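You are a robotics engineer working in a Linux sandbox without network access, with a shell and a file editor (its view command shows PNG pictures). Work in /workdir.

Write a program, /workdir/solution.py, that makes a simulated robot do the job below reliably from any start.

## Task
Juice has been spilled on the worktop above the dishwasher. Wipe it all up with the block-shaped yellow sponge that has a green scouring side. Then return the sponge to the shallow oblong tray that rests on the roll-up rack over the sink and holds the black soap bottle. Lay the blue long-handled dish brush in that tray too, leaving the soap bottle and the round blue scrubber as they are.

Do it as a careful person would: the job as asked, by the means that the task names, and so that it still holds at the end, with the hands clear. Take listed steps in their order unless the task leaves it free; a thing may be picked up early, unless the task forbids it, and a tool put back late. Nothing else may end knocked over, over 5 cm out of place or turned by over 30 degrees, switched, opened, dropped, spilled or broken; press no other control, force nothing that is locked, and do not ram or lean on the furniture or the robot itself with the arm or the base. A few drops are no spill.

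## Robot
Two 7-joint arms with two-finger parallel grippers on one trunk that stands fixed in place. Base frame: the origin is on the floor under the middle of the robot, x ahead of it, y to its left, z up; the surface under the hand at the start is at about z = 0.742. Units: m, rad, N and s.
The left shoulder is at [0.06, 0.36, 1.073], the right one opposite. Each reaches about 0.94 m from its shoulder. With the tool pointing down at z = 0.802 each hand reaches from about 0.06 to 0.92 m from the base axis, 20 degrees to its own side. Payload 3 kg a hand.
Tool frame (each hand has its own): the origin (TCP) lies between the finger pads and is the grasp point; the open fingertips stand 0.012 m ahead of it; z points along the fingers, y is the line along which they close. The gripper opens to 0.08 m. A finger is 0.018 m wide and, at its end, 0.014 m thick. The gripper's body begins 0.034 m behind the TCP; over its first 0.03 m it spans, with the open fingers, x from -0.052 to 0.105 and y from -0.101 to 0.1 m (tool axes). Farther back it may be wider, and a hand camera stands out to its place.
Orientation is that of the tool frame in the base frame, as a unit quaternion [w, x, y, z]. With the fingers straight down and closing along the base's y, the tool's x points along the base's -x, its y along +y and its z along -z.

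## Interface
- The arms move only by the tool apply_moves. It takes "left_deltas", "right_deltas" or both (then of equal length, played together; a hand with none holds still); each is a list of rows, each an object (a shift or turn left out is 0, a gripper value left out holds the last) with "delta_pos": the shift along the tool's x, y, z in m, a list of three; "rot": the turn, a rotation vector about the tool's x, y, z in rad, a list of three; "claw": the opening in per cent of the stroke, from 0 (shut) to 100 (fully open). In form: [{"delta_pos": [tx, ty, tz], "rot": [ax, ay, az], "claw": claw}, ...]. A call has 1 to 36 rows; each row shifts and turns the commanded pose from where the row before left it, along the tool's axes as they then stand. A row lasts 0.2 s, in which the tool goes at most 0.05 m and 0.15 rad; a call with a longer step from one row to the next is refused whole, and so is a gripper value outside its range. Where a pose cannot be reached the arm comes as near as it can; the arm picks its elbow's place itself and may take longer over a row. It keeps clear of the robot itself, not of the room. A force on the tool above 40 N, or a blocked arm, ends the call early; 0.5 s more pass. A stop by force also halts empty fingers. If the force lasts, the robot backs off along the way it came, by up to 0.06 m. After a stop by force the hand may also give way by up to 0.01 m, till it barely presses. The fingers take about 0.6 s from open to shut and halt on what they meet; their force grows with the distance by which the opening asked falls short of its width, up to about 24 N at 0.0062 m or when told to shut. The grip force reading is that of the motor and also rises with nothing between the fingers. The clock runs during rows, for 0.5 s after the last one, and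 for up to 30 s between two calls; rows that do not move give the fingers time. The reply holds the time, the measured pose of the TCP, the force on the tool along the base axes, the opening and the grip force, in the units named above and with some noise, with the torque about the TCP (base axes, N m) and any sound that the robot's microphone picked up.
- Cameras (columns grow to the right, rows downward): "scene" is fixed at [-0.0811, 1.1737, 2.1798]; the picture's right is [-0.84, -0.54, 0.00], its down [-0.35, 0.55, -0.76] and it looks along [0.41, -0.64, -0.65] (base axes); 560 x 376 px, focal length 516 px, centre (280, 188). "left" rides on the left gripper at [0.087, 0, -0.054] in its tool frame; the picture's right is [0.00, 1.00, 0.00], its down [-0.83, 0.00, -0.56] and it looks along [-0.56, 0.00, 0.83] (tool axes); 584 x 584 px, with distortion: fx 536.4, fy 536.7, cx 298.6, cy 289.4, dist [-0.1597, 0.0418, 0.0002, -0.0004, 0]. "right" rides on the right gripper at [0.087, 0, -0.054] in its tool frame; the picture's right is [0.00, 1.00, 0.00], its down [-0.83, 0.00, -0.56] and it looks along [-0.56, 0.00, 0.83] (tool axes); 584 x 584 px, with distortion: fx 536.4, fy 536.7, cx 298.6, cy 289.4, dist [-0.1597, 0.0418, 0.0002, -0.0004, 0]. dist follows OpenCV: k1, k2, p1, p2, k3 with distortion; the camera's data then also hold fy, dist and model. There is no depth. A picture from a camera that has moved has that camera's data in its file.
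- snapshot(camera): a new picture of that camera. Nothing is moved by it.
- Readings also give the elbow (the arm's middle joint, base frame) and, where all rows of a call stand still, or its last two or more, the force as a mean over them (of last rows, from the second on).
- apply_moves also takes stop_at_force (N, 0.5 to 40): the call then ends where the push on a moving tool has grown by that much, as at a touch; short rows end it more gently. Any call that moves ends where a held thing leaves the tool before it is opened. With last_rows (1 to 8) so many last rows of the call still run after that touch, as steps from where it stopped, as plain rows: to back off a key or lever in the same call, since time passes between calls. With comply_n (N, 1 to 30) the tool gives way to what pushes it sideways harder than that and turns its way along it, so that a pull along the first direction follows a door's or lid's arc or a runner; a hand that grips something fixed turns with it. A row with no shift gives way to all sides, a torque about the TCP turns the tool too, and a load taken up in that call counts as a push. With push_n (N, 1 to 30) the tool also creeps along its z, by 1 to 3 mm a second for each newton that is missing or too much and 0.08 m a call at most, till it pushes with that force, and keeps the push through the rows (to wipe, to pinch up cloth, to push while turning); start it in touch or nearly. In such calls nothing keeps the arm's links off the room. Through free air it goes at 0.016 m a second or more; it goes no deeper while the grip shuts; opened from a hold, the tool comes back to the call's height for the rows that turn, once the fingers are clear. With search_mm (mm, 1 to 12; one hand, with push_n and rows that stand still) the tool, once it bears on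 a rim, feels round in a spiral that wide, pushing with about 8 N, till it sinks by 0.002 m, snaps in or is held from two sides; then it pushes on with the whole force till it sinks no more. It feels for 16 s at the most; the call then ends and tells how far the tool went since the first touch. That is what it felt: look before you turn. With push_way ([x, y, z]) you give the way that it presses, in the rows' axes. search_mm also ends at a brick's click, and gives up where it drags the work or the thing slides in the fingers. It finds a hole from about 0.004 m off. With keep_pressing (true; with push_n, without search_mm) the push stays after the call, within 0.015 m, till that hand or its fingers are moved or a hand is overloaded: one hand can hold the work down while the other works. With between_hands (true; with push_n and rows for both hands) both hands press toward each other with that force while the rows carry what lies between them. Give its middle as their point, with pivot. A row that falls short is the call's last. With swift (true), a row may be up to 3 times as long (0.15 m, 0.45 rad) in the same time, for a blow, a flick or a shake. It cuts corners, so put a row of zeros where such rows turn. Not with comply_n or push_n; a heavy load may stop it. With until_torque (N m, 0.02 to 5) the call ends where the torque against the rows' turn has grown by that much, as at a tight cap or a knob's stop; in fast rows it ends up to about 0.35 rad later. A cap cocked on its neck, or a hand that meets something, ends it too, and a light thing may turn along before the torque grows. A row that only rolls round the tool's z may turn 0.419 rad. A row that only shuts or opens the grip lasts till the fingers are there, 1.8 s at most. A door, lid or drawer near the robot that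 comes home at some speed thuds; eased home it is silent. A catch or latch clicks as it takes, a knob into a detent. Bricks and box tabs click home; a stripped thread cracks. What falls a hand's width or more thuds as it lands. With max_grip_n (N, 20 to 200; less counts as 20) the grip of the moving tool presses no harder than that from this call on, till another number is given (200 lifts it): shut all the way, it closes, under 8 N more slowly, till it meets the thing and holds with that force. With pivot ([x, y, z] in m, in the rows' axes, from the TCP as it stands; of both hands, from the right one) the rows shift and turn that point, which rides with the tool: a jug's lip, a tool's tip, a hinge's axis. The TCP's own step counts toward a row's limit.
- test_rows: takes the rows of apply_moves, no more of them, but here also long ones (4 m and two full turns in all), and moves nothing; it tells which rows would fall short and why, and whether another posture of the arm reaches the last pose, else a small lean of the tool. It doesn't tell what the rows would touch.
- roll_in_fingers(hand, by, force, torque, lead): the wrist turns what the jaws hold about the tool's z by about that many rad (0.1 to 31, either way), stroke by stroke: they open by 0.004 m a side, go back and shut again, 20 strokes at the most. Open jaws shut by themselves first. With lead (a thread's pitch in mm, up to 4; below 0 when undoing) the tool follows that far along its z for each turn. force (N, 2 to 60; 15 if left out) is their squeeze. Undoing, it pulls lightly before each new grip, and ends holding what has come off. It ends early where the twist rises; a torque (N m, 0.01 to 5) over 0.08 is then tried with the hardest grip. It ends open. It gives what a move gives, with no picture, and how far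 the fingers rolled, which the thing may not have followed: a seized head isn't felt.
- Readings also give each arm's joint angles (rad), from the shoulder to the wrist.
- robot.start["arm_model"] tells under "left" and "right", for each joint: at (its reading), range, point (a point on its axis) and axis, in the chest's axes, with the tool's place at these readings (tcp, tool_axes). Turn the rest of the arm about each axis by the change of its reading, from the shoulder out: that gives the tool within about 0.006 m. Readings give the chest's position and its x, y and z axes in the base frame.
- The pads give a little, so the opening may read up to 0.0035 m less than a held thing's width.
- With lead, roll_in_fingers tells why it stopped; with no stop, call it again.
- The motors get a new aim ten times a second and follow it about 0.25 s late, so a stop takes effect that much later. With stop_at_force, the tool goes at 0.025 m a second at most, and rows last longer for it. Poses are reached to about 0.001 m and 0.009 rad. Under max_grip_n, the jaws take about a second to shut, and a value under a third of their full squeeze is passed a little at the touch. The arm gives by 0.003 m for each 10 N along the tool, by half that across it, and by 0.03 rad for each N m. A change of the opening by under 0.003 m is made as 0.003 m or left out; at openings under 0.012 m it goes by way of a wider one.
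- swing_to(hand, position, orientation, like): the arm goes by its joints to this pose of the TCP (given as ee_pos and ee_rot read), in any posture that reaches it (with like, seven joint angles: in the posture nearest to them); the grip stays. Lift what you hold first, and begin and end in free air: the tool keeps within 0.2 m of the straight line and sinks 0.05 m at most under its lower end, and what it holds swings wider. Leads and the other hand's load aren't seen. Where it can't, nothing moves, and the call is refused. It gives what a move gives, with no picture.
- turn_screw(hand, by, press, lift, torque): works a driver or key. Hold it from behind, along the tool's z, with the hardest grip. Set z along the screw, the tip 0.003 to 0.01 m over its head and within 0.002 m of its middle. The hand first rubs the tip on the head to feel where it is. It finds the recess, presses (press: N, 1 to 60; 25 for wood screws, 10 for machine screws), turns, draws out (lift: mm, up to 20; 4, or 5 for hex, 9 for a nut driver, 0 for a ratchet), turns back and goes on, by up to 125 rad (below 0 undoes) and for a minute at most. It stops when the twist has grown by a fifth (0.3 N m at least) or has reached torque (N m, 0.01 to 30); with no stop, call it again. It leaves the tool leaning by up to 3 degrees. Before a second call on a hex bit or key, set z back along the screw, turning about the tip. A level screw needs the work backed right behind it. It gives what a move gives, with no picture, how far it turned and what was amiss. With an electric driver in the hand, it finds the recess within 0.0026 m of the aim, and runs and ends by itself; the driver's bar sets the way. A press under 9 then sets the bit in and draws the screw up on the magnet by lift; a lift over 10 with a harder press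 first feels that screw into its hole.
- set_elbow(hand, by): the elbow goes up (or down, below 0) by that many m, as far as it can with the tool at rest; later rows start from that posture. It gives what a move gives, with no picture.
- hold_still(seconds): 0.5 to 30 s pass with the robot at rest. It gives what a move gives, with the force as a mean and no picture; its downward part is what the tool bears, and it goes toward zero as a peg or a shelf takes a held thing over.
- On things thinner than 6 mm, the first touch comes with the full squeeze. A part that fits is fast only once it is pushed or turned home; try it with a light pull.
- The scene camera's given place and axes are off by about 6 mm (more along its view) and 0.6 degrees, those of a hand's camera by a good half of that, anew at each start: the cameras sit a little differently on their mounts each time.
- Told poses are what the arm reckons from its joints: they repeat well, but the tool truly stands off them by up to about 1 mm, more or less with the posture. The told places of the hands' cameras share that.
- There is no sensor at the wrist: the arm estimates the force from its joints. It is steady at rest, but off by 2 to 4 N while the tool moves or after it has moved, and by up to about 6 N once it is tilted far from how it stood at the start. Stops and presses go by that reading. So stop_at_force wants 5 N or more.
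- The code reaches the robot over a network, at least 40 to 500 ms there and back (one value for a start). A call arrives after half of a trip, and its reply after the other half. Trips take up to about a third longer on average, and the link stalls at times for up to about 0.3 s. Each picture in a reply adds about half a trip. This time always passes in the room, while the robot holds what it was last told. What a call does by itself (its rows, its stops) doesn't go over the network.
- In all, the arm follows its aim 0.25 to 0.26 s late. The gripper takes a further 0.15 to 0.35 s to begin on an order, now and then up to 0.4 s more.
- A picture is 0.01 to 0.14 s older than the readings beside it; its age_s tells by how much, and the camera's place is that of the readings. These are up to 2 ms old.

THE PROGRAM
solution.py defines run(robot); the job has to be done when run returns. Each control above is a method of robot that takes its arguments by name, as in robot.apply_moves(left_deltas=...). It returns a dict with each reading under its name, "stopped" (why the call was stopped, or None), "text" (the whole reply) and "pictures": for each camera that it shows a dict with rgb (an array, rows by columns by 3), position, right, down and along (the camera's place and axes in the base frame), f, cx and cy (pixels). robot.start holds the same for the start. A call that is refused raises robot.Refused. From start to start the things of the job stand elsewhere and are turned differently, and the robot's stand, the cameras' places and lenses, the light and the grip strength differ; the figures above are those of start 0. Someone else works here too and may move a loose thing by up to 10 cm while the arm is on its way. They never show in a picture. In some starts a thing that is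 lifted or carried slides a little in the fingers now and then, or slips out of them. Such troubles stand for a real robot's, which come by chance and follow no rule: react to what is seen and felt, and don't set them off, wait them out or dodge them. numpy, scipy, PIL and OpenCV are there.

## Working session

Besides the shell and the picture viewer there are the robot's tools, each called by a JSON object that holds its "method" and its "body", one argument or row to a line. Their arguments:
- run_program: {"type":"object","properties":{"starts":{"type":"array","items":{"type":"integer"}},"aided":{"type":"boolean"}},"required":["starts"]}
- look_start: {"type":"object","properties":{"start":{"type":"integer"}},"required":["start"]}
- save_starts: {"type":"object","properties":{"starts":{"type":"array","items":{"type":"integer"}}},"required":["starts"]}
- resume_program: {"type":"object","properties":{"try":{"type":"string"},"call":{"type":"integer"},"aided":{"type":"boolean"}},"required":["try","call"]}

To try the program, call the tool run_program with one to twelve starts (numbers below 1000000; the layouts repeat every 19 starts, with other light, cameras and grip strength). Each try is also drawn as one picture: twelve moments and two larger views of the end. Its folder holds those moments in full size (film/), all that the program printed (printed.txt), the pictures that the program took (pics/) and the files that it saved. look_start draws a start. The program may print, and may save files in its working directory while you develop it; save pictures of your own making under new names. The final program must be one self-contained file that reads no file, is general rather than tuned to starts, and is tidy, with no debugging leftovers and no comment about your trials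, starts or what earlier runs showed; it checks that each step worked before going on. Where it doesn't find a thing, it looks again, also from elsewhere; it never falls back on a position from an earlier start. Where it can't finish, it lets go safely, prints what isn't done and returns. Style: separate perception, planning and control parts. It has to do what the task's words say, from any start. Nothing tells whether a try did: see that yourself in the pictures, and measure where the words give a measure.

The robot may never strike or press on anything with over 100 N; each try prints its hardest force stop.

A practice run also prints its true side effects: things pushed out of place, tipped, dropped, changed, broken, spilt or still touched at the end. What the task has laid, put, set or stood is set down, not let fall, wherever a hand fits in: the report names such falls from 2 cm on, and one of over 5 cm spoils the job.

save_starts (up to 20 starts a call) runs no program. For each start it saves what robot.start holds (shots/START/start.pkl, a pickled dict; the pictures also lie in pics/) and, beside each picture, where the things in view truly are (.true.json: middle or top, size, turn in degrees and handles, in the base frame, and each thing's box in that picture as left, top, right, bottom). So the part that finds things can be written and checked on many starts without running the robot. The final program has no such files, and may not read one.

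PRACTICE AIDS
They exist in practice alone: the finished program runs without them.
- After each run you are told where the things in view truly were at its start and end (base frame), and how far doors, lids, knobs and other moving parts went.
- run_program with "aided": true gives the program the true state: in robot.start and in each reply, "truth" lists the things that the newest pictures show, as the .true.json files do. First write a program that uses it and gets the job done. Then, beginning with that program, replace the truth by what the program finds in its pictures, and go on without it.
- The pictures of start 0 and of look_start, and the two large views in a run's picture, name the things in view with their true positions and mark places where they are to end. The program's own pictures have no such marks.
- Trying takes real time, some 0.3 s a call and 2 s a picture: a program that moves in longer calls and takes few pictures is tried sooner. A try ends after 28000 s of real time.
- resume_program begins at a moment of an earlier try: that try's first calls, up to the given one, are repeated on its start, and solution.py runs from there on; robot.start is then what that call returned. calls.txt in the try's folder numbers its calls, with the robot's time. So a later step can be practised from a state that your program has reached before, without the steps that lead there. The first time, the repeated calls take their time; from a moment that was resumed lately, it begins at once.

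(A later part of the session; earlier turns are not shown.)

```bash
cd /workdir; ls; wc -l src/*.py; cat dev/build.sh; cat dev/sub.py; cat src/a_geometry.py
```

```text
__pycache__
dev
out
pics
runs
shots
solution.py
src
src_v1
start0
  225 src/a_geometry.py
  476 src/b_perception.py
  416 src/c_planning.py
  128 src/d_control.py
  361 src/e_job.py
 1606 total
#!/bin/sh
cd /workdir && cat src/*.py > solution.py && if [ "$1" = log ]; then cat dev/log.py >> solution.py; fi; python3 -m py_compile solution.py && wc -l solution.py
def sub(path, old, new):
    s=open(path).read(); assert s.count(old)==1,(path,old,s.count(old)); open(path,'w').write(s.replace(old,new))
A,B,C,D,J=['src/'+n for n in ('a_geometry.py','b_perception.py','c_planning.py','d_control.py','e_job.py')]
"""Wipe up spilled juice with the sponge, then lay the sponge and the dish brush in the tray.

Parts: geometry and shapes, perception, planning, control, and the job that ties them together.
Lengths are in metres, angles in radians; poses are 4 x 4 matrices in the base frame.
"""
import itertools
from dataclasses import dataclass, field
from functools import cached_property, lru_cache

import cv2
import numpy as np
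from scipy import ndimage
from scipy.optimize import least_squares
from scipy.spatial import ConvexHull
from scipy.spatial.transform import Rotation

# ======================================================================================
# Geometry and shapes
# ======================================================================================

UP = np.array([0.0, 0.0, 1.0])
AHEAD = np.array([1.0, 0.0, 0.0])

HANDS = ("left", "right")
FINGERS_DOWN = np.diag([-1.0, 1.0, -1.0])
STROKE = 0.08
CAMERA_AT = np.array([0.087, 0.0, -0.054])      # in the tool frame
CAMERA_ALONG = np.array([-0.56, 0.0, 0.83])

USUAL_WORKTOP_HEIGHT = 0.915        # first guess only; the height is measured in each run
USABLE_WORKTOP_DEPTH = 0.53         # from the wall, with a safe margin to the front edge
RACK_ABOVE_WORKTOP = 0.014
TRAY_HALF = np.array([0.185, 0.091])
TRAY_FLOOR_HALF = np.array([0.174, 0.080])
TRAY_FLOOR_ABOVE_WORKTOP = 0.017
TRAY_DEPTH = 0.015
SPONGE_HALF = np.array([0.055, 0.033, 0.014])
BRUSH_HEAD_LEAN = 0.093
SCRUBBER_RADIUS, SCRUBBER_HEIGHT = 0.054, 0.098
BOTTLE_RADIUS, BOTTLE_HEIGHT = 0.045, 0.24
TOWEL_STAND_RADIUS, TOWEL_STAND_HEIGHT = 0.075, 0.32


def turn(axis, angle):
    return Rotation.from_rotvec(angle * np.eye(3)["xyz".index(axis)]).as_matrix()


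def make_pose(position=(0.0, 0.0, 0.0), rotation=np.eye(3)):
    pose = np.eye(4)
    pose[:3, :3], pose[:3, 3] = rotation, position
    return pose


def transform(pose, points):
    """Points carried by one pose, or by each of a stack of poses."""
    moved = np.atleast_2d(points) @ np.swapaxes(pose[..., :3, :3], -1, -2) + pose[..., None, :3, 3]
    return moved[..., 0, :] if np.ndim(points) == 1 else moved


def shifted(pose, offset):
    return make_pose(pose[:3, 3] + offset, pose[:3, :3])


def backed_off(pose, distance):
    """A tool pose, or each of a stack, drawn back along its fingers."""
    return pose @ make_pose(-distance * UP)


def hand_rotation(yaw, lean=0.0, roll=0.0):
    """Fingers down, the camera looking toward the yaw; a positive lean points the fingers that way too."""
    return turn("z", yaw) @ turn("x", roll) @ turn("y", -lean) @ FINGERS_DOWN


def tool_pose(reading, hand):
    w, x, y, z = reading[f"{hand}_ee_rot"]
    return make_pose(reading[f"{hand}_ee_pos"], Rotation.from_quat([x, y, z, w]).as_matrix())


def heading(pose):
    return np.arctan2(pose[1, 0], pose[0, 0])


def wrapped(angle, middle=0.0):
    return (angle - middle + np.pi) % (2 * np.pi) - np.pi + middle


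def angle_between(pose, other):
    return Rotation.from_matrix(pose[:3, :3].T @ other[:3, :3]).magnitude()


def distance_between(pose, other):
    return np.linalg.norm(pose[:3, 3] - other[:3, 3])


def ring(centre, radius, pitch=0.0, count=16):
    """A circle whose axis leans from z toward x by pitch."""
    angles = np.linspace(0, 2 * np.pi, count, endpoint=False)
    flat = radius * np.column_stack([np.cos(angles), np.sin(angles), np.zeros(count)])
    return flat @ turn("y", pitch).T + centre


class Solid:
    """A convex body: the hull of its corner points."""

    def __init__(self, *corners):
        self.corners = np.vstack(corners)
        hull = ConvexHull(self.corners)
        self.triangles = hull.simplices
        self.planes = np.unique(hull.equations.round(6), axis=0)
        self.low, self.high = self.corners.min(0), self.corners.max(0)

    def at(self, pose):
        return Solid(transform(pose, self.corners))

    def distance(self, points):
        """A lower bound of each point's distance from the body, negative inside."""
        return (points @ self.planes[:, :3].T + self.planes[:, 3]).max(-1)

    def skin(self, spacing):
        """The corners, and points spread over the faces."""
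        weights = np.array([(i, j, 24 - i - j) for i in range(25) for j in range(25 - i)]) / 24
        dense = (weights @ self.corners[self.triangles]).reshape(-1, 3)
        keep = np.unique(np.floor(dense / spacing), axis=0, return_index=True)[1]
        return np.vstack([self.corners, dense[keep]])


def box(xs, ys, zs):
    return Solid(list(itertools.product(xs, ys, zs)))


def cylinder(foot, radius, height):
    return Solid(ring(foot, radius), ring(foot + height * UP, radius))


class Shape:
    """A thing made of convex parts. Each attitude is a rotation in which it lies at rest."""

    def __init__(self, name, parts, core, attitudes=(np.eye(3),), period=2 * np.pi):
        self.name, self.parts = name, parts
        self.core = np.array(core)          # middle of its bulkiest part
        self.attitudes = attitudes
        self.period = period                # the turn about z after which it looks the same
        self.corners = np.vstack([part.corners for part in parts])
        self.skin = np.vstack([part.skin(0.016) for part in parts])
        self.middle = (self.corners.min(0) + self.corners.max(0)) / 2
        self.radius = np.linalg.norm(self.corners - self.middle, axis=1).max()

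    def resting(self, core_xy, rotation, support_z):
        """Its pose with this rotation, the core over core_xy and the lowest point on the support."""
        height = support_z - (self.corners @ rotation[2]).min()
        return make_pose([*(core_xy - (rotation @ self.core)[:2]), height], rotation)

    def attitude(self, pose):
        """The attitude of rest that is nearest to the pose."""
        return max(self.attitudes, key=lambda attitude: attitude[2] @ pose[2, :3])

    def bottom(self, pose):
        return transform(pose, self.corners)[:, 2].min()

    def solids(self, pose):
        return [part.at(pose) for part in self.parts]

    def outlines(self, pose):
        return [transform(pose, part.corners) for part in self.parts]

    def displacement(self, pose, other):
        """How far the point that moves most lies apart in two poses."""
        return np.linalg.norm(transform(pose, self.corners) - transform(other, self.corners), axis=1).max()


def sponge_shape():
    """Origin in the middle, x along its length."""
    rounding = 0.011
    centres = np.array(list(itertools.product((-1, 1), repeat=3))) * (SPONGE_HALF - [rounding, rounding, 0])
    points = np.vstack([ring(centre, rounding - 0.001, count=12) for centre in centres])
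    return Shape("sponge", [Solid(points[ConvexHull(points).vertices])], (0, 0, 0),
                 attitudes=[turn("x", roll) for roll in (0.0, np.pi / 2, -np.pi / 2)], period=np.pi)


def brush_shape():
    """Standing on its bristles: origin under the head, x along the handle."""
    def head(height, radius):
        return ring(0.003 * UP + height * turn("y", BRUSH_HEAD_LEAN)[:, 2], radius, BRUSH_HEAD_LEAN)

    spine = [(0.012, 0.054, 0.007, 0.0), (0.078, 0.049, 0.0065, 0.2), (0.116, 0.038, 0.0068, 0.35),
             (0.173, 0.0125, 0.0058, 0.45), (0.188, 0.004, 0.0035, 0.5)]
    sections = [ring((x, 0, z), radius, np.pi / 2 + slope, 8) for x, z, radius, slope in spine]
    parts = [Solid(head(0.0, 0.029), head(0.039, 0.021)),
             Solid(head(0.039, 0.0235), head(0.049, 0.023), head(0.054, 0.014)),
             Solid(*sections[0:2]), Solid(*sections[1:3]), Solid(*sections[2:5])]
    toppled = [turn("y", pitch) @ turn("x", side * roll) for roll, pitch in ((1.63, 0.12), (2.7, 0.1))
               for side in (-1, 1)]
    return Shape("dish brush", parts, (0.003, 0, 0.033), attitudes=[np.eye(3), *toppled])


def scrubber_shape():
    """Origin under the middle, x along its loop handle."""
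    body = Solid(ring((0, 0, 0), 0.05, count=24), ring((0, 0, 0.048), SCRUBBER_RADIUS, count=24))
    loop = Solid([(x, y, z) for y in (-0.008, 0.008) for side in (-1, 1)
                  for x, z in ((0.047 * side, 0.05), (0.045 * side, 0.075), (0.028 * side, 0.094))])
    return Shape("scrubber", [body, loop], (0, 0, 0.04), period=np.pi)


SPONGE, BRUSH, SCRUBBER = sponge_shape(), brush_shape(), scrubber_shape()


def finger_solids(opening, swell=0.0):
    """The two fingers in the tool frame."""
    return [Solid([(x, side * y, z) for x in (-0.009 - swell, 0.009 + swell)
                   for z, thickness in ((0.012 + swell, 0.014), (-0.034, 0.026))
                   for y in (opening / 2 - swell, opening / 2 + thickness + swell)])
            for side in (-1, 1)]


HAND_BODY = [box((-0.052, 0.035), (-0.101, 0.101), (-0.1, -0.034)),
             box((0.0, 0.105), (-0.035, 0.035), (-0.08, -0.034)),
             cylinder(-0.26 * UP, 0.06, 0.16)]


@lru_cache(maxsize=None)
def hand_skin(opening):
    return np.vstack([solid.skin(0.012) for solid in finger_solids(opening)]
                     + [solid.skin(0.022) for solid in HAND_BODY])
```

```bash
cd /workdir; cat src/b_perception.py
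```

```text
# ======================================================================================
# Perception
# ======================================================================================

SLIDE_AND_TURN = (0, 1, 5)          # free parameters of a fit: shifts x, y, z, turns x, y, z
ALL_FREE = (0, 1, 2, 3, 4, 5)
BETWEEN_PADS = {SPONGE: (0, 2, 4), BRUSH: (2,)}     # the camera sees little of a held brush
CLEAR_MATCH = {SPONGE: 0.9, BRUSH: 0.845, SCRUBBER: 0.85}
FAIR_MATCH = {SPONGE: 0.75, BRUSH: 0.6, SCRUBBER: 0.7}


def disc(radius):
    size = 2 * max(1, int(round(radius))) + 1
    return cv2.getStructuringElement(cv2.MORPH_ELLIPSE, (size, size))


def morph(mask, operation, radius):
    return cv2.morphologyEx(mask.astype(np.uint8), operation, disc(radius)) > 0


def blobs(mask, min_area):
    """Connected pieces of a mask, the largest first."""
    count, labels, stats, _ = cv2.connectedComponentsWithStats(mask.astype(np.uint8))
    areas = stats[:, cv2.CC_STAT_AREA]
    return [labels == i for i in sorted(range(1, count), key=lambda i: -areas[i]) if areas[i] >= min_area]


def without_specks(mask, min_area):
    _, labels, stats, _ = cv2.connectedComponentsWithStats(mask.astype(np.uint8))
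    return mask & (stats[:, cv2.CC_STAT_AREA] >= min_area)[labels]


class View:
    """One picture, undistorted, with the place of its camera."""

    def __init__(self, picture):
        self.origin = np.array(picture["position"], float)
        self.axes = np.array([picture["right"], picture["down"], picture["along"]], float)
        self.focal = np.array([picture["f"], picture.get("fy", picture["f"])])
        pad = 30 if "dist" in picture else 0
        self.centre = np.array([picture["cx"], picture["cy"]]) + pad
        height, width = picture["rgb"].shape[:2]
        given, padded = (np.array([[self.focal[0], 0, cx], [0, self.focal[1], cy], [0, 0, 1]])
                         for cx, cy in (self.centre - pad, self.centre))
        us, vs = cv2.initUndistortRectifyMap(given, np.array(picture.get("dist", [0.0] * 5), float), None, padded,
                                             (width + 2 * pad, height + 2 * pad), cv2.CV_32FC1)
        rgb = cv2.remap(picture["rgb"], us, vs, cv2.INTER_LINEAR, borderMode=cv2.BORDER_REPLICATE)
        self.rgb = cv2.GaussianBlur(rgb.astype(np.float32) / 255, (0, 0), 0.7)
        self.visible = (us > 1) & (us < width - 2) & (vs > 1) & (vs < height - 2)
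        self.hue, self.saturation, self.value = cv2.split(cv2.cvtColor(self.rgb, cv2.COLOR_RGB2HSV))

    def depth(self, points):
        return (points - self.origin) @ self.axes[2]

    def project(self, points):
        local = (points - self.origin) @ self.axes.T
        return local[..., :2] / np.maximum(local[..., 2:], 0.01) * self.focal + self.centre

    def scale(self, point):
        """Pixels per metre at the point."""
        return self.focal[0] / max(self.depth(point), 0.03)

    def on_plane(self, pixels, z):
        flat = (np.asarray(pixels, float) - self.centre) / self.focal
        rays = flat @ self.axes[:2] + self.axes[2]
        return self.origin + rays * (z - self.origin[2]) / np.minimum(rays[..., 2:], -1e-3)

    def sample(self, image, points):
        """The image's values where a two-dimensional array of points appears; zero outside."""
        pixels = self.project(points).astype(np.float32)
        return cv2.remap(np.asarray(image, np.float32), pixels[..., 0], pixels[..., 1], cv2.INTER_LINEAR)

    def sees(self, points):
        return self.sample(self.visible, points) > 0.99

    def draw(self, corner_sets):
        """The silhouette of convex bodies."""
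        canvas = np.zeros(self.visible.shape, np.uint8)
        for corners in corner_sets:
            if self.depth(corners).max() > 0.02:
                outline = cv2.convexHull(np.round(self.project(corners) * 4).astype(np.int32))
                cv2.fillConvexPoly(canvas, outline, 1, shift=2)
        return canvas > 0

    def hide(self, corner_sets, margin):
        """Leave the pixels that these bodies cover out of account."""
        self.visible &= ~morph(self.draw(corner_sets), cv2.MORPH_DILATE, margin)

    def hued(self, low, high, saturation):
        return (self.hue > low) & (self.hue < high) & (self.saturation > saturation) & (self.value > 0.06)

    @cached_property
    def colours(self):
        """The pixels that have the colours of each shape."""
        lit = self.value > 0.22 * np.percentile(self.value, 75)
        blue = morph(self.hued(180, 216, 0.42) & lit, cv2.MORPH_OPEN, 1)
        green = morph(self.hued(110, 158, 0.45), cv2.MORPH_OPEN, 1)
        yellow = morph(self.hued(41, 110, 0.58), cv2.MORPH_OPEN, 1)
        stripe = yellow & morph(blue, cv2.MORPH_CLOSE, 15)
        sponge = ndimage.binary_propagation(green, mask=morph(green | yellow & ~stripe, cv2.MORPH_CLOSE, 2))
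        return {BRUSH: blue, SCRUBBER: blue | stripe, SPONGE: sponge}

    def mask(self, shape):
        return self.colours[shape] & self.visible


def outline_distance(polygons, pixels):
    """Signed distance of pixels from the outline of the hulls of these point sets."""
    distances = []
    for points in polygons:
        hull = points[cv2.convexHull(points.astype(np.float32), returnPoints=False)[:, 0]]
        edges = np.roll(hull, -1, axis=0) - hull
        normals = edges[:, ::-1] * [1, -1] / (np.linalg.norm(edges, axis=1, keepdims=True) + 1e-9)
        distances.append((pixels @ normals.T - (hull * normals).sum(1)).max(1))
    return np.min(distances, axis=0)


def mount_error(view, tool):
    """How far, in the tool frame, a hand's camera sits off its told place, from how it shows the open pads."""
    pad = np.array([(0.009, 0.0493, 0.0098), (0.009, 0.04, 0.0098), (0.009, 0.0493, -0.0039),
                    (0.009, 0.0405, -0.0141), (-0.0077, 0.04, 0.0123), (-0.0077, 0.04, -0.0059)])
    pads = [pad, pad * [1, -1, 1]]
    drawn = view.draw([transform(tool, corners) for corners in pads]) & view.visible
    near = morph(drawn, cv2.MORPH_DILATE, 35) & view.visible
    dark = morph(view.value < 1.5 * np.median(view.value[drawn]) + 0.04, cv2.MORPH_OPEN, 5) & near
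    edge = dark & ~morph(dark, cv2.MORPH_ERODE, 1) & morph(near, cv2.MORPH_ERODE, 2)
    pixels = np.argwhere(edge)[::8, ::-1].astype(float)
    if len(pixels) < 20:
        return np.zeros(3)

    def misfit(shift):
        return outline_distance([view.project(transform(tool, corners + shift)) for corners in pads], pixels) + 0.5

    shift = np.zeros(3)
    for tolerance in (6.0, 2.0):
        shift = least_squares(misfit, shift, loss="cauchy", f_scale=tolerance, x_scale=1e-3).x
    return -shift


class HandCamera:
    """Turns a hand's pictures into views, with the fingers left out and the mount's error corrected."""

    def __init__(self, hand):
        self.hand = hand
        self.errors = []

    def view(self, reply, tool, opening):
        view = View(reply["pictures"][self.hand])
        if opening > STROKE - 0.001 and len(self.errors) < 5:
            self.errors.append(mount_error(view, tool))
        if self.errors:
            view.origin += tool[:3, :3] @ np.median(self.errors, axis=0)
        view.hide([transform(tool, finger.corners) for finger in finger_solids(opening, 0.003)], 3)
        return view


class Silhouette:
    """The pixels of a thing's colour that one view shows around a guessed pose."""

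    def __init__(self, view, shape, pose):
        self.view, self.shape = view, shape
        self.scale = view.scale(transform(pose, shape.core))
        near = ndimage.distance_transform_edt(~self.drawn(pose)) < 0.025 * self.scale
        solid = without_specks(view.mask(shape), (0.005 * self.scale) ** 2)
        closed = morph(solid, cv2.MORPH_CLOSE, min(0.003 * self.scale, 22))
        self.mask = ndimage.binary_fill_holes(closed) & view.visible & near
        inner = morph(view.visible & near, cv2.MORPH_ERODE, 2)
        edge = np.argwhere(self.mask & ~morph(self.mask, cv2.MORPH_ERODE, 1) & inner)[:, ::-1]
        self.edge = edge[::max(1, len(edge) // 150)].astype(float)
        self.gap = ndimage.distance_transform_edt(view.visible & ~self.mask)

    def drawn(self, pose):
        return self.view.draw(self.shape.outlines(pose))

    def residuals(self, pose):
        """Misfits in millimetres: of the seen edge from the model's, and of the model from the seen pixels."""
        polygons = [self.view.project(corners) for corners in self.shape.outlines(pose)]
        spill = ndimage.map_coordinates(self.gap, np.vstack(polygons).T[::-1], order=1, mode="nearest")
        edges = outline_distance(polygons, self.edge) + 0.5
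        return np.concatenate([edges, spill]) * 1000 / self.scale

    def overlap(self, pose):
        """Shared and joint area of the model's and the seen silhouette, in square metres."""
        drawn = self.drawn(pose) & self.view.visible
        return np.array([(drawn & self.mask).sum(), (drawn | self.mask).sum()]) / self.scale ** 2


@dataclass
class Sighting:
    pose: np.ndarray
    match: float        # shared over joint area of the silhouettes
    area: float         # shared area

    def merit(self):
        return self.match ** 2 * self.area


def fit(shape, views, pose, free, axes=np.eye(3), stiffness=0.02):
    """Refine a pose until the shape's outline matches what the views show of its colour."""
    def varied(start, values):
        step = np.zeros(6)
        step[list(free)] = values
        spin = Rotation.from_rotvec(axes @ step[3:] / 100).as_matrix()
        pivot = transform(start, shape.core)
        return make_pose(pivot - spin @ pivot + axes @ step[:3] / 1000, spin) @ start

    silhouettes = []
    for tolerance in (6.0, 1.0):
        silhouettes = [Silhouette(view, shape, pose) for view in views]
        seen = [silhouette for silhouette in silhouettes if len(silhouette.edge) > 12]
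        if not seen:
            return Sighting(pose, 0.0, 0.0)
        result = least_squares(
            lambda values: np.concatenate([s.residuals(varied(pose, values - 1)) for s in seen]
                                          + [stiffness * (values - 1)]),
            np.ones(len(free)), loss="cauchy", f_scale=tolerance, diff_step=None, x_scale=10.0,
            ftol=1e-3, xtol=1e-3, max_nfev=40, jac="2-point")
        pose = varied(pose, result.x - 1)
    shared, joint = sum(silhouette.overlap(pose) for silhouette in silhouettes)
    return Sighting(pose, shared / max(joint, 1e-9), shared)


def guesses(shape, view, support_z, attitude, allowed):
    """Up to two distinct rough poses that would explain the coloured blobs of a view, the likeliest first."""
    mask = morph(view.mask(shape), cv2.MORPH_CLOSE, 3)
    gap = ndimage.distance_transform_edt(view.visible & ~mask).astype(np.float32)
    coloured = np.argwhere(mask)[:, ::-1].astype(float)
    scored = []
    for blob in blobs(mask, 25)[:4]:
        thickness = ndimage.distance_transform_edt(blob)
        pixel = np.argwhere(thickness > 0.8 * thickness.max()).mean(0)[::-1]
        core = view.on_plane(pixel, support_z + ((shape.core - shape.corners) @ attitude[2]).max())
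        nearby = coloured[np.linalg.norm(coloured - pixel, axis=1) < 2.5 * shape.radius * view.scale(core)]
        if not allowed(core) or not len(nearby):
            continue
        nearby, tolerance = nearby[::len(nearby) // 200 + 1], 0.01 * view.scale(core)
        for yaw in np.arange(0, shape.period, np.pi / 24):
            pose = shape.resting(core[:2], turn("z", yaw) @ attitude, support_z)
            unexplained = outline_distance([view.project(corners) for corners in shape.outlines(pose)], nearby)
            unseen = view.sample(gap, transform(pose, shape.skin[::3])[None])
            score = np.prod([np.exp(-(np.maximum(miss, 0) / tolerance) ** 2).mean() for miss in (unexplained, unseen)])
            scored.append((score, pose))
    poses = [pose for _, pose in sorted(scored, key=lambda item: -item[0])]
    return poses[:1] + list(itertools.islice((p for p in poses if shape.displacement(p, poses[0]) > 0.07), 1))


def spot(shape, views, support_z, allowed):
    """The best rough sighting that any one of the views gives, or None."""
    sightings = [fit(shape, [view], pose, SLIDE_AND_TURN) for view in views
                 for pose in guesses(shape, view, support_z, shape.attitudes[0], allowed)]
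    sightings = [s for s in sightings if s.match > 0.4 and allowed(transform(s.pose, shape.core))]
    return max(sightings, key=Sighting.merit, default=None)


def measure(shape, views, support_z, allowed):
    """The full pose from close views, or None; unusual attitudes are tried where the usual one fits badly."""
    best = None
    for attitude in shape.attitudes:
        sightings = [fit(shape, views, pose, SLIDE_AND_TURN)
                     for view in views for pose in guesses(shape, view, support_z, attitude, allowed)]
        if sightings:
            sighting = fit(shape, views, max(sightings, key=Sighting.merit).pose, ALL_FREE)
            best = max(filter(None, (best, sighting)), key=Sighting.merit)
            if best.match > CLEAR_MATCH[shape]:
                break
    return best


def settle(shape, views, sighting, support_z):
    """The sighting laid flat on its support, unless the views speak against that."""
    rotation = turn("z", heading(sighting.pose)) @ shape.attitude(sighting.pose)
    core = transform(sighting.pose, shape.core)
    flat = fit(shape, views, shape.resting(core[:2], rotation, support_z), SLIDE_AND_TURN)
    agrees = shape.displacement(flat.pose, sighting.pose) < 0.012 or flat.match > sighting.match - 0.03
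    return flat if agrees else sighting


class HoldWatch:
    """Follows a thing in the fingers: it keeps its place in the hand camera's picture unless it slides."""

    def __init__(self, shape, hold, view, tool):
        self.shape, self.hold = shape, hold
        self.seen = self.fitted(view, tool, hold)
        self.reference = Silhouette(view, shape, tool @ self.seen.pose)

    def fitted(self, view, tool, hold):
        sighting = fit(self.shape, [view], tool @ hold, BETWEEN_PADS[self.shape], tool[:3, :3], stiffness=0.2)
        return Sighting(np.linalg.inv(tool) @ sighting.pose, sighting.match, sighting.area)

    def update(self, view, tool):
        """Take in a new view; returns whether the thing has slid."""
        now = Silhouette(view, self.shape, tool @ self.seen.pose)
        changed = (now.mask ^ self.reference.mask) & view.visible & self.reference.view.visible
        if morph(changed, cv2.MORPH_OPEN, 6).sum() < 0.04 * self.reference.mask.sum():
            return False
        before, self.seen = self.seen, self.fitted(view, tool, self.seen.pose)
        self.reference = Silhouette(view, self.shape, tool @ self.seen.pose)
        hold, self.hold = self.hold, self.seen.pose @ np.linalg.inv(before.pose) @ self.hold
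        return self.shape.displacement(hold, self.hold) > 0.004


def plane_grid(centre, half, spacing, yaw=0.0):
    """A level grid of points; rows run along the yawed x."""
    xs, ys = np.meshgrid(*(np.arange(-h, h + spacing / 2, spacing) for h in half), indexing="ij")
    return np.stack([xs, ys, np.zeros_like(xs)], axis=-1) @ turn("z", yaw).T + centre


def find_tray(views, scrubber_at, floor_z):
    """The tray's pose (middle of its floor, x toward the wall) from its bright rim around the scrubber."""
    spacing, centre = 0.001, np.array([*scrubber_at[:2], floor_z + TRAY_DEPTH])
    along, across = np.round((TRAY_HALF - 0.003) / spacing).astype(int)

    def rim_evidence(yaw):
        grid = plane_grid(centre, 2 * TRAY_HALF - 0.04, spacing, yaw)
        ends, sides = np.zeros((2, *grid.shape[:2]))
        for view in views:
            bright = cv2.GaussianBlur(np.log(view.sample(view.value, grid) + 0.05), (0, 0), 1.0)
            clear = morph(view.sees(grid) & (view.sample(view.saturation, grid) < 0.45), cv2.MORPH_ERODE, 6)
            for axis, total in enumerate((ends, sides)):
                beside = np.maximum(np.roll(bright, 5, axis), np.roll(bright, -5, axis))
                total += np.clip(bright - beside, -0.05, 0.12) * clear
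        ends = ndimage.uniform_filter1d(ends, 2 * across - 20, axis=1)
        sides = ndimage.uniform_filter1d(sides, 2 * along - 20, axis=0)
        score = (ends[:-2 * along, across:-across] + 0.5 * ends[2 * along:, across:-across]
                 + sides[along:-along, :-2 * across] + sides[along:-along, 2 * across:]) / len(views)
        i, j = np.unravel_index(score.argmax(), score.shape)
        return score[i, j], yaw, grid[i + along, j + across]

    _, rough_yaw, _ = max((rim_evidence(yaw) for yaw in np.arange(-0.3, 0.31, 0.03)), key=lambda r: r[0])
    score, yaw, middle = max((rim_evidence(rough_yaw + yaw) for yaw in np.arange(-0.02, 0.021, 0.005)),
                             key=lambda r: r[0])
    return Sighting(make_pose([*middle[:2], floor_z], turn("z", yaw)), score, 0.0)


def find_bottle(views, tray):
    """The foot of the black bottle: the place in the tray above which the views are dark."""
    feet = plane_grid(tray[:3, 3], TRAY_FLOOR_HALF - 0.025, 0.005, heading(tray))
    dark, seen = np.zeros((2, *feet.shape[:2]))
    for view, height, side in itertools.product(views, (0.05, 0.09, 0.13), (-0.025, 0.0, 0.025)):
        points = feet + height * UP + side * tray[:3, 1]
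        open_view = view.sees(points) & (view.sample(view.mask(SCRUBBER) & (view.value > 0.3), points) < 0.5)
        dark += open_view * (view.sample(view.value, points) < 0.25)
        seen += open_view
    share = dark / (seen + 3)
    return feet[share > 0.9 * share.max()].mean(0) if share.max() > 0.4 else None


def find_towel_stand(views, area):
    """The foot of the paper towel stand, from the golden wire ring that it stands on, or None."""
    spacing = 0.003
    grid = plane_grid(area[0] + 0.006 * UP, area[1], spacing)
    radius = TOWEL_STAND_RADIUS / spacing
    kernel = np.hypot(*np.mgrid[-35:36, -35:36])
    kernel = (np.abs(kernel - radius) < 2).astype(np.float32)
    votes = np.zeros(grid.shape[:2])
    for view in views:
        gold = view.hued(37, 52, 0.5) & view.visible & ~morph(view.mask(SPONGE), cv2.MORPH_DILATE, 5)
        gold = morph(view.sample(gold, grid) > 0.3, cv2.MORPH_DILATE, 1)
        votes += cv2.filter2D(gold.astype(np.float32), -1, kernel / kernel.sum())
    best = np.unravel_index(votes.argmax(), votes.shape)
    return grid[best] - 0.006 * UP if votes[best] > 0.3 else None


def brown_patches(view, grid, min_area):
    """Where on a level grid the view shows brown liquid amid the pale worktop."""
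    spacing = np.linalg.norm(grid[0, 1] - grid[0, 0])
    logs = np.log(view.sample(view.rgb, grid) + 0.02)
    seen = view.sees(grid)
    pale = seen & (view.sample(view.saturation, grid) < 0.36) & (view.sample(view.value, grid) > 0.3)
    if pale.sum() < 100:
        return np.zeros_like(seen)
    redder, yellower = (tint - np.median(tint[pale])
                        for tint in (logs[..., 0] - logs[..., 1], logs[..., 1] - logs[..., 2]))
    brown = seen & (redder > 0.12) & (redder < 0.45) & (yellower > 0.1) & (yellower < 2.3 * redder)
    found = np.zeros_like(brown)
    for blob in blobs(morph(brown, cv2.MORPH_OPEN, 1), min_area / spacing ** 2):
        around = seen & morph(blob, cv2.MORPH_DILATE, 0.008 / spacing) & ~morph(blob, cv2.MORPH_DILATE, 0.003 / spacing)
        if around.any() and pale[around].mean() > 0.5 and np.median(redder[blob]) - np.median(redder[around]) > 0.12:
            found |= blob
    return found


def find_juice(views, area, min_area):
    """Points of an area (middle, half sizes) that show juice, and that no view shows far from any juice."""
    grid = plane_grid(*area, 0.002)
    patches = [brown_patches(view, grid, min_area) for view in views]
    juice = np.any(patches, axis=0)
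    for view, patch in zip(views, patches):
        pale = view.sees(grid) & (view.sample(view.saturation, grid) < 0.3) & (view.sample(view.value, grid) > 0.3)
        juice &= morph(patch, cv2.MORPH_DILATE, 8) | ~morph(pale, cv2.MORPH_ERODE, 3)
    return grid[juice]


@dataclass
class Kitchen:
    """What is known of the scene. The worktop lies left of the tray, whose far end is at the wall."""
    worktop_z: float = USUAL_WORKTOP_HEIGHT
    tray: np.ndarray = None
    scrubber: np.ndarray = None
    bottle: np.ndarray = None
    towel_stand: np.ndarray = None
    juice: np.ndarray = field(default_factory=lambda: np.empty((0, 3)))
    things: dict = field(default_factory=dict)      # the poses of the sponge and the brush

    @property
    def floor_z(self):
        return self.worktop_z + TRAY_FLOOR_ABOVE_WORKTOP

    @property
    def wall_x(self):
        return self.tray[0, 3] + TRAY_HALF[0]

    @property
    def front_x(self):
        return self.wall_x - USABLE_WORKTOP_DEPTH

    @property
    def sink_y(self):
        return self.tray[1, 3] + TRAY_HALF[1] + 0.04

    def worktop_area(self):
        """Middle and half sizes of the worktop beside the sink."""
        half = np.array([USABLE_WORKTOP_DEPTH / 2, 0.35])
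        return np.array([self.front_x + half[0], self.sink_y + half[1], self.worktop_z]), half

    def within_bounds(self, point):
        return self.front_x - 0.1 < point[0] < self.wall_x + 0.05 and -0.4 < point[1] - self.sink_y < 0.75

    def tray_overhang(self, points):
        """How far points stand out over the tray's outline; negative inside it."""
        return (np.abs(transform(np.linalg.inv(self.tray), points)[..., :2]) - TRAY_HALF).max()

    def support_z(self, point):
        if self.tray_overhang(point) < 0:
            return self.floor_z
        return self.worktop_z + (RACK_ABOVE_WORKTOP if point[1] < self.sink_y - 0.015 else 0.0)

    def in_tray(self, shape):
        pose = self.things[shape]
        return (self.tray_overhang(transform(pose, shape.corners)) < 0.002
                and shape.bottom(pose) < self.floor_z + 0.7 * TRAY_DEPTH)

    def tray_contents(self):
        if self.bottle is None:
            bottle = box((0.06, TRAY_HALF[0]), (-TRAY_HALF[1], TRAY_HALF[1]), (0, BOTTLE_HEIGHT)).at(self.tray)
        else:
            bottle = cylinder(self.bottle, BOTTLE_RADIUS, BOTTLE_HEIGHT)
        return [bottle, cylinder(self.scrubber[:3, 3], SCRUBBER_RADIUS, SCRUBBER_HEIGHT)]

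    def fixtures(self):
        """All that stays as it is, the worktop first."""
        z = self.worktop_z
        worktop = box((0.2, 1.6), (-1.5, 1.5), (z - 0.3, z))
        if self.tray is None:
            return [worktop]
        wall_x, sink_y = self.wall_x, self.sink_y
        wall = box((wall_x, wall_x + 0.3), (-1.5, 1.5), (z, z + 1))
        rack = box((self.front_x, wall_x), (sink_y - 0.8, sink_y), (z - 0.1, z + RACK_ABOVE_WORKTOP))
        tap = box((wall_x - 0.24, wall_x), (sink_y - 0.8, sink_y - 0.39), (z, z + 0.6))
        (long, wide), (inner_long, inner_wide) = TRAY_HALF, TRAY_HALF - 0.007
        rim = [box(xs, ys, (-0.003, TRAY_DEPTH)).at(self.tray) for side in (-1, 1)
               for xs, ys in (((side * inner_long, side * long), (-wide, wide)),
                              ((-long, long), (side * inner_wide, side * wide)))]
        if self.towel_stand is None:
            towels = box((wall_x - 0.17, wall_x), (sink_y + 0.5, sink_y + 0.8), (z, z + TOWEL_STAND_HEIGHT))
        else:
            towels = cylinder(self.towel_stand, TOWEL_STAND_RADIUS + 0.012, TOWEL_STAND_HEIGHT)
        return [worktop, wall, rack, tap, towels, *rim, *self.tray_contents()]

    def loose_solids(self, but=None):
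        return [solid for shape, pose in self.things.items() if shape is not but for solid in shape.solids(pose)]

    def obstacles(self, but=None):
        return self.fixtures() + self.loose_solids(but)
```

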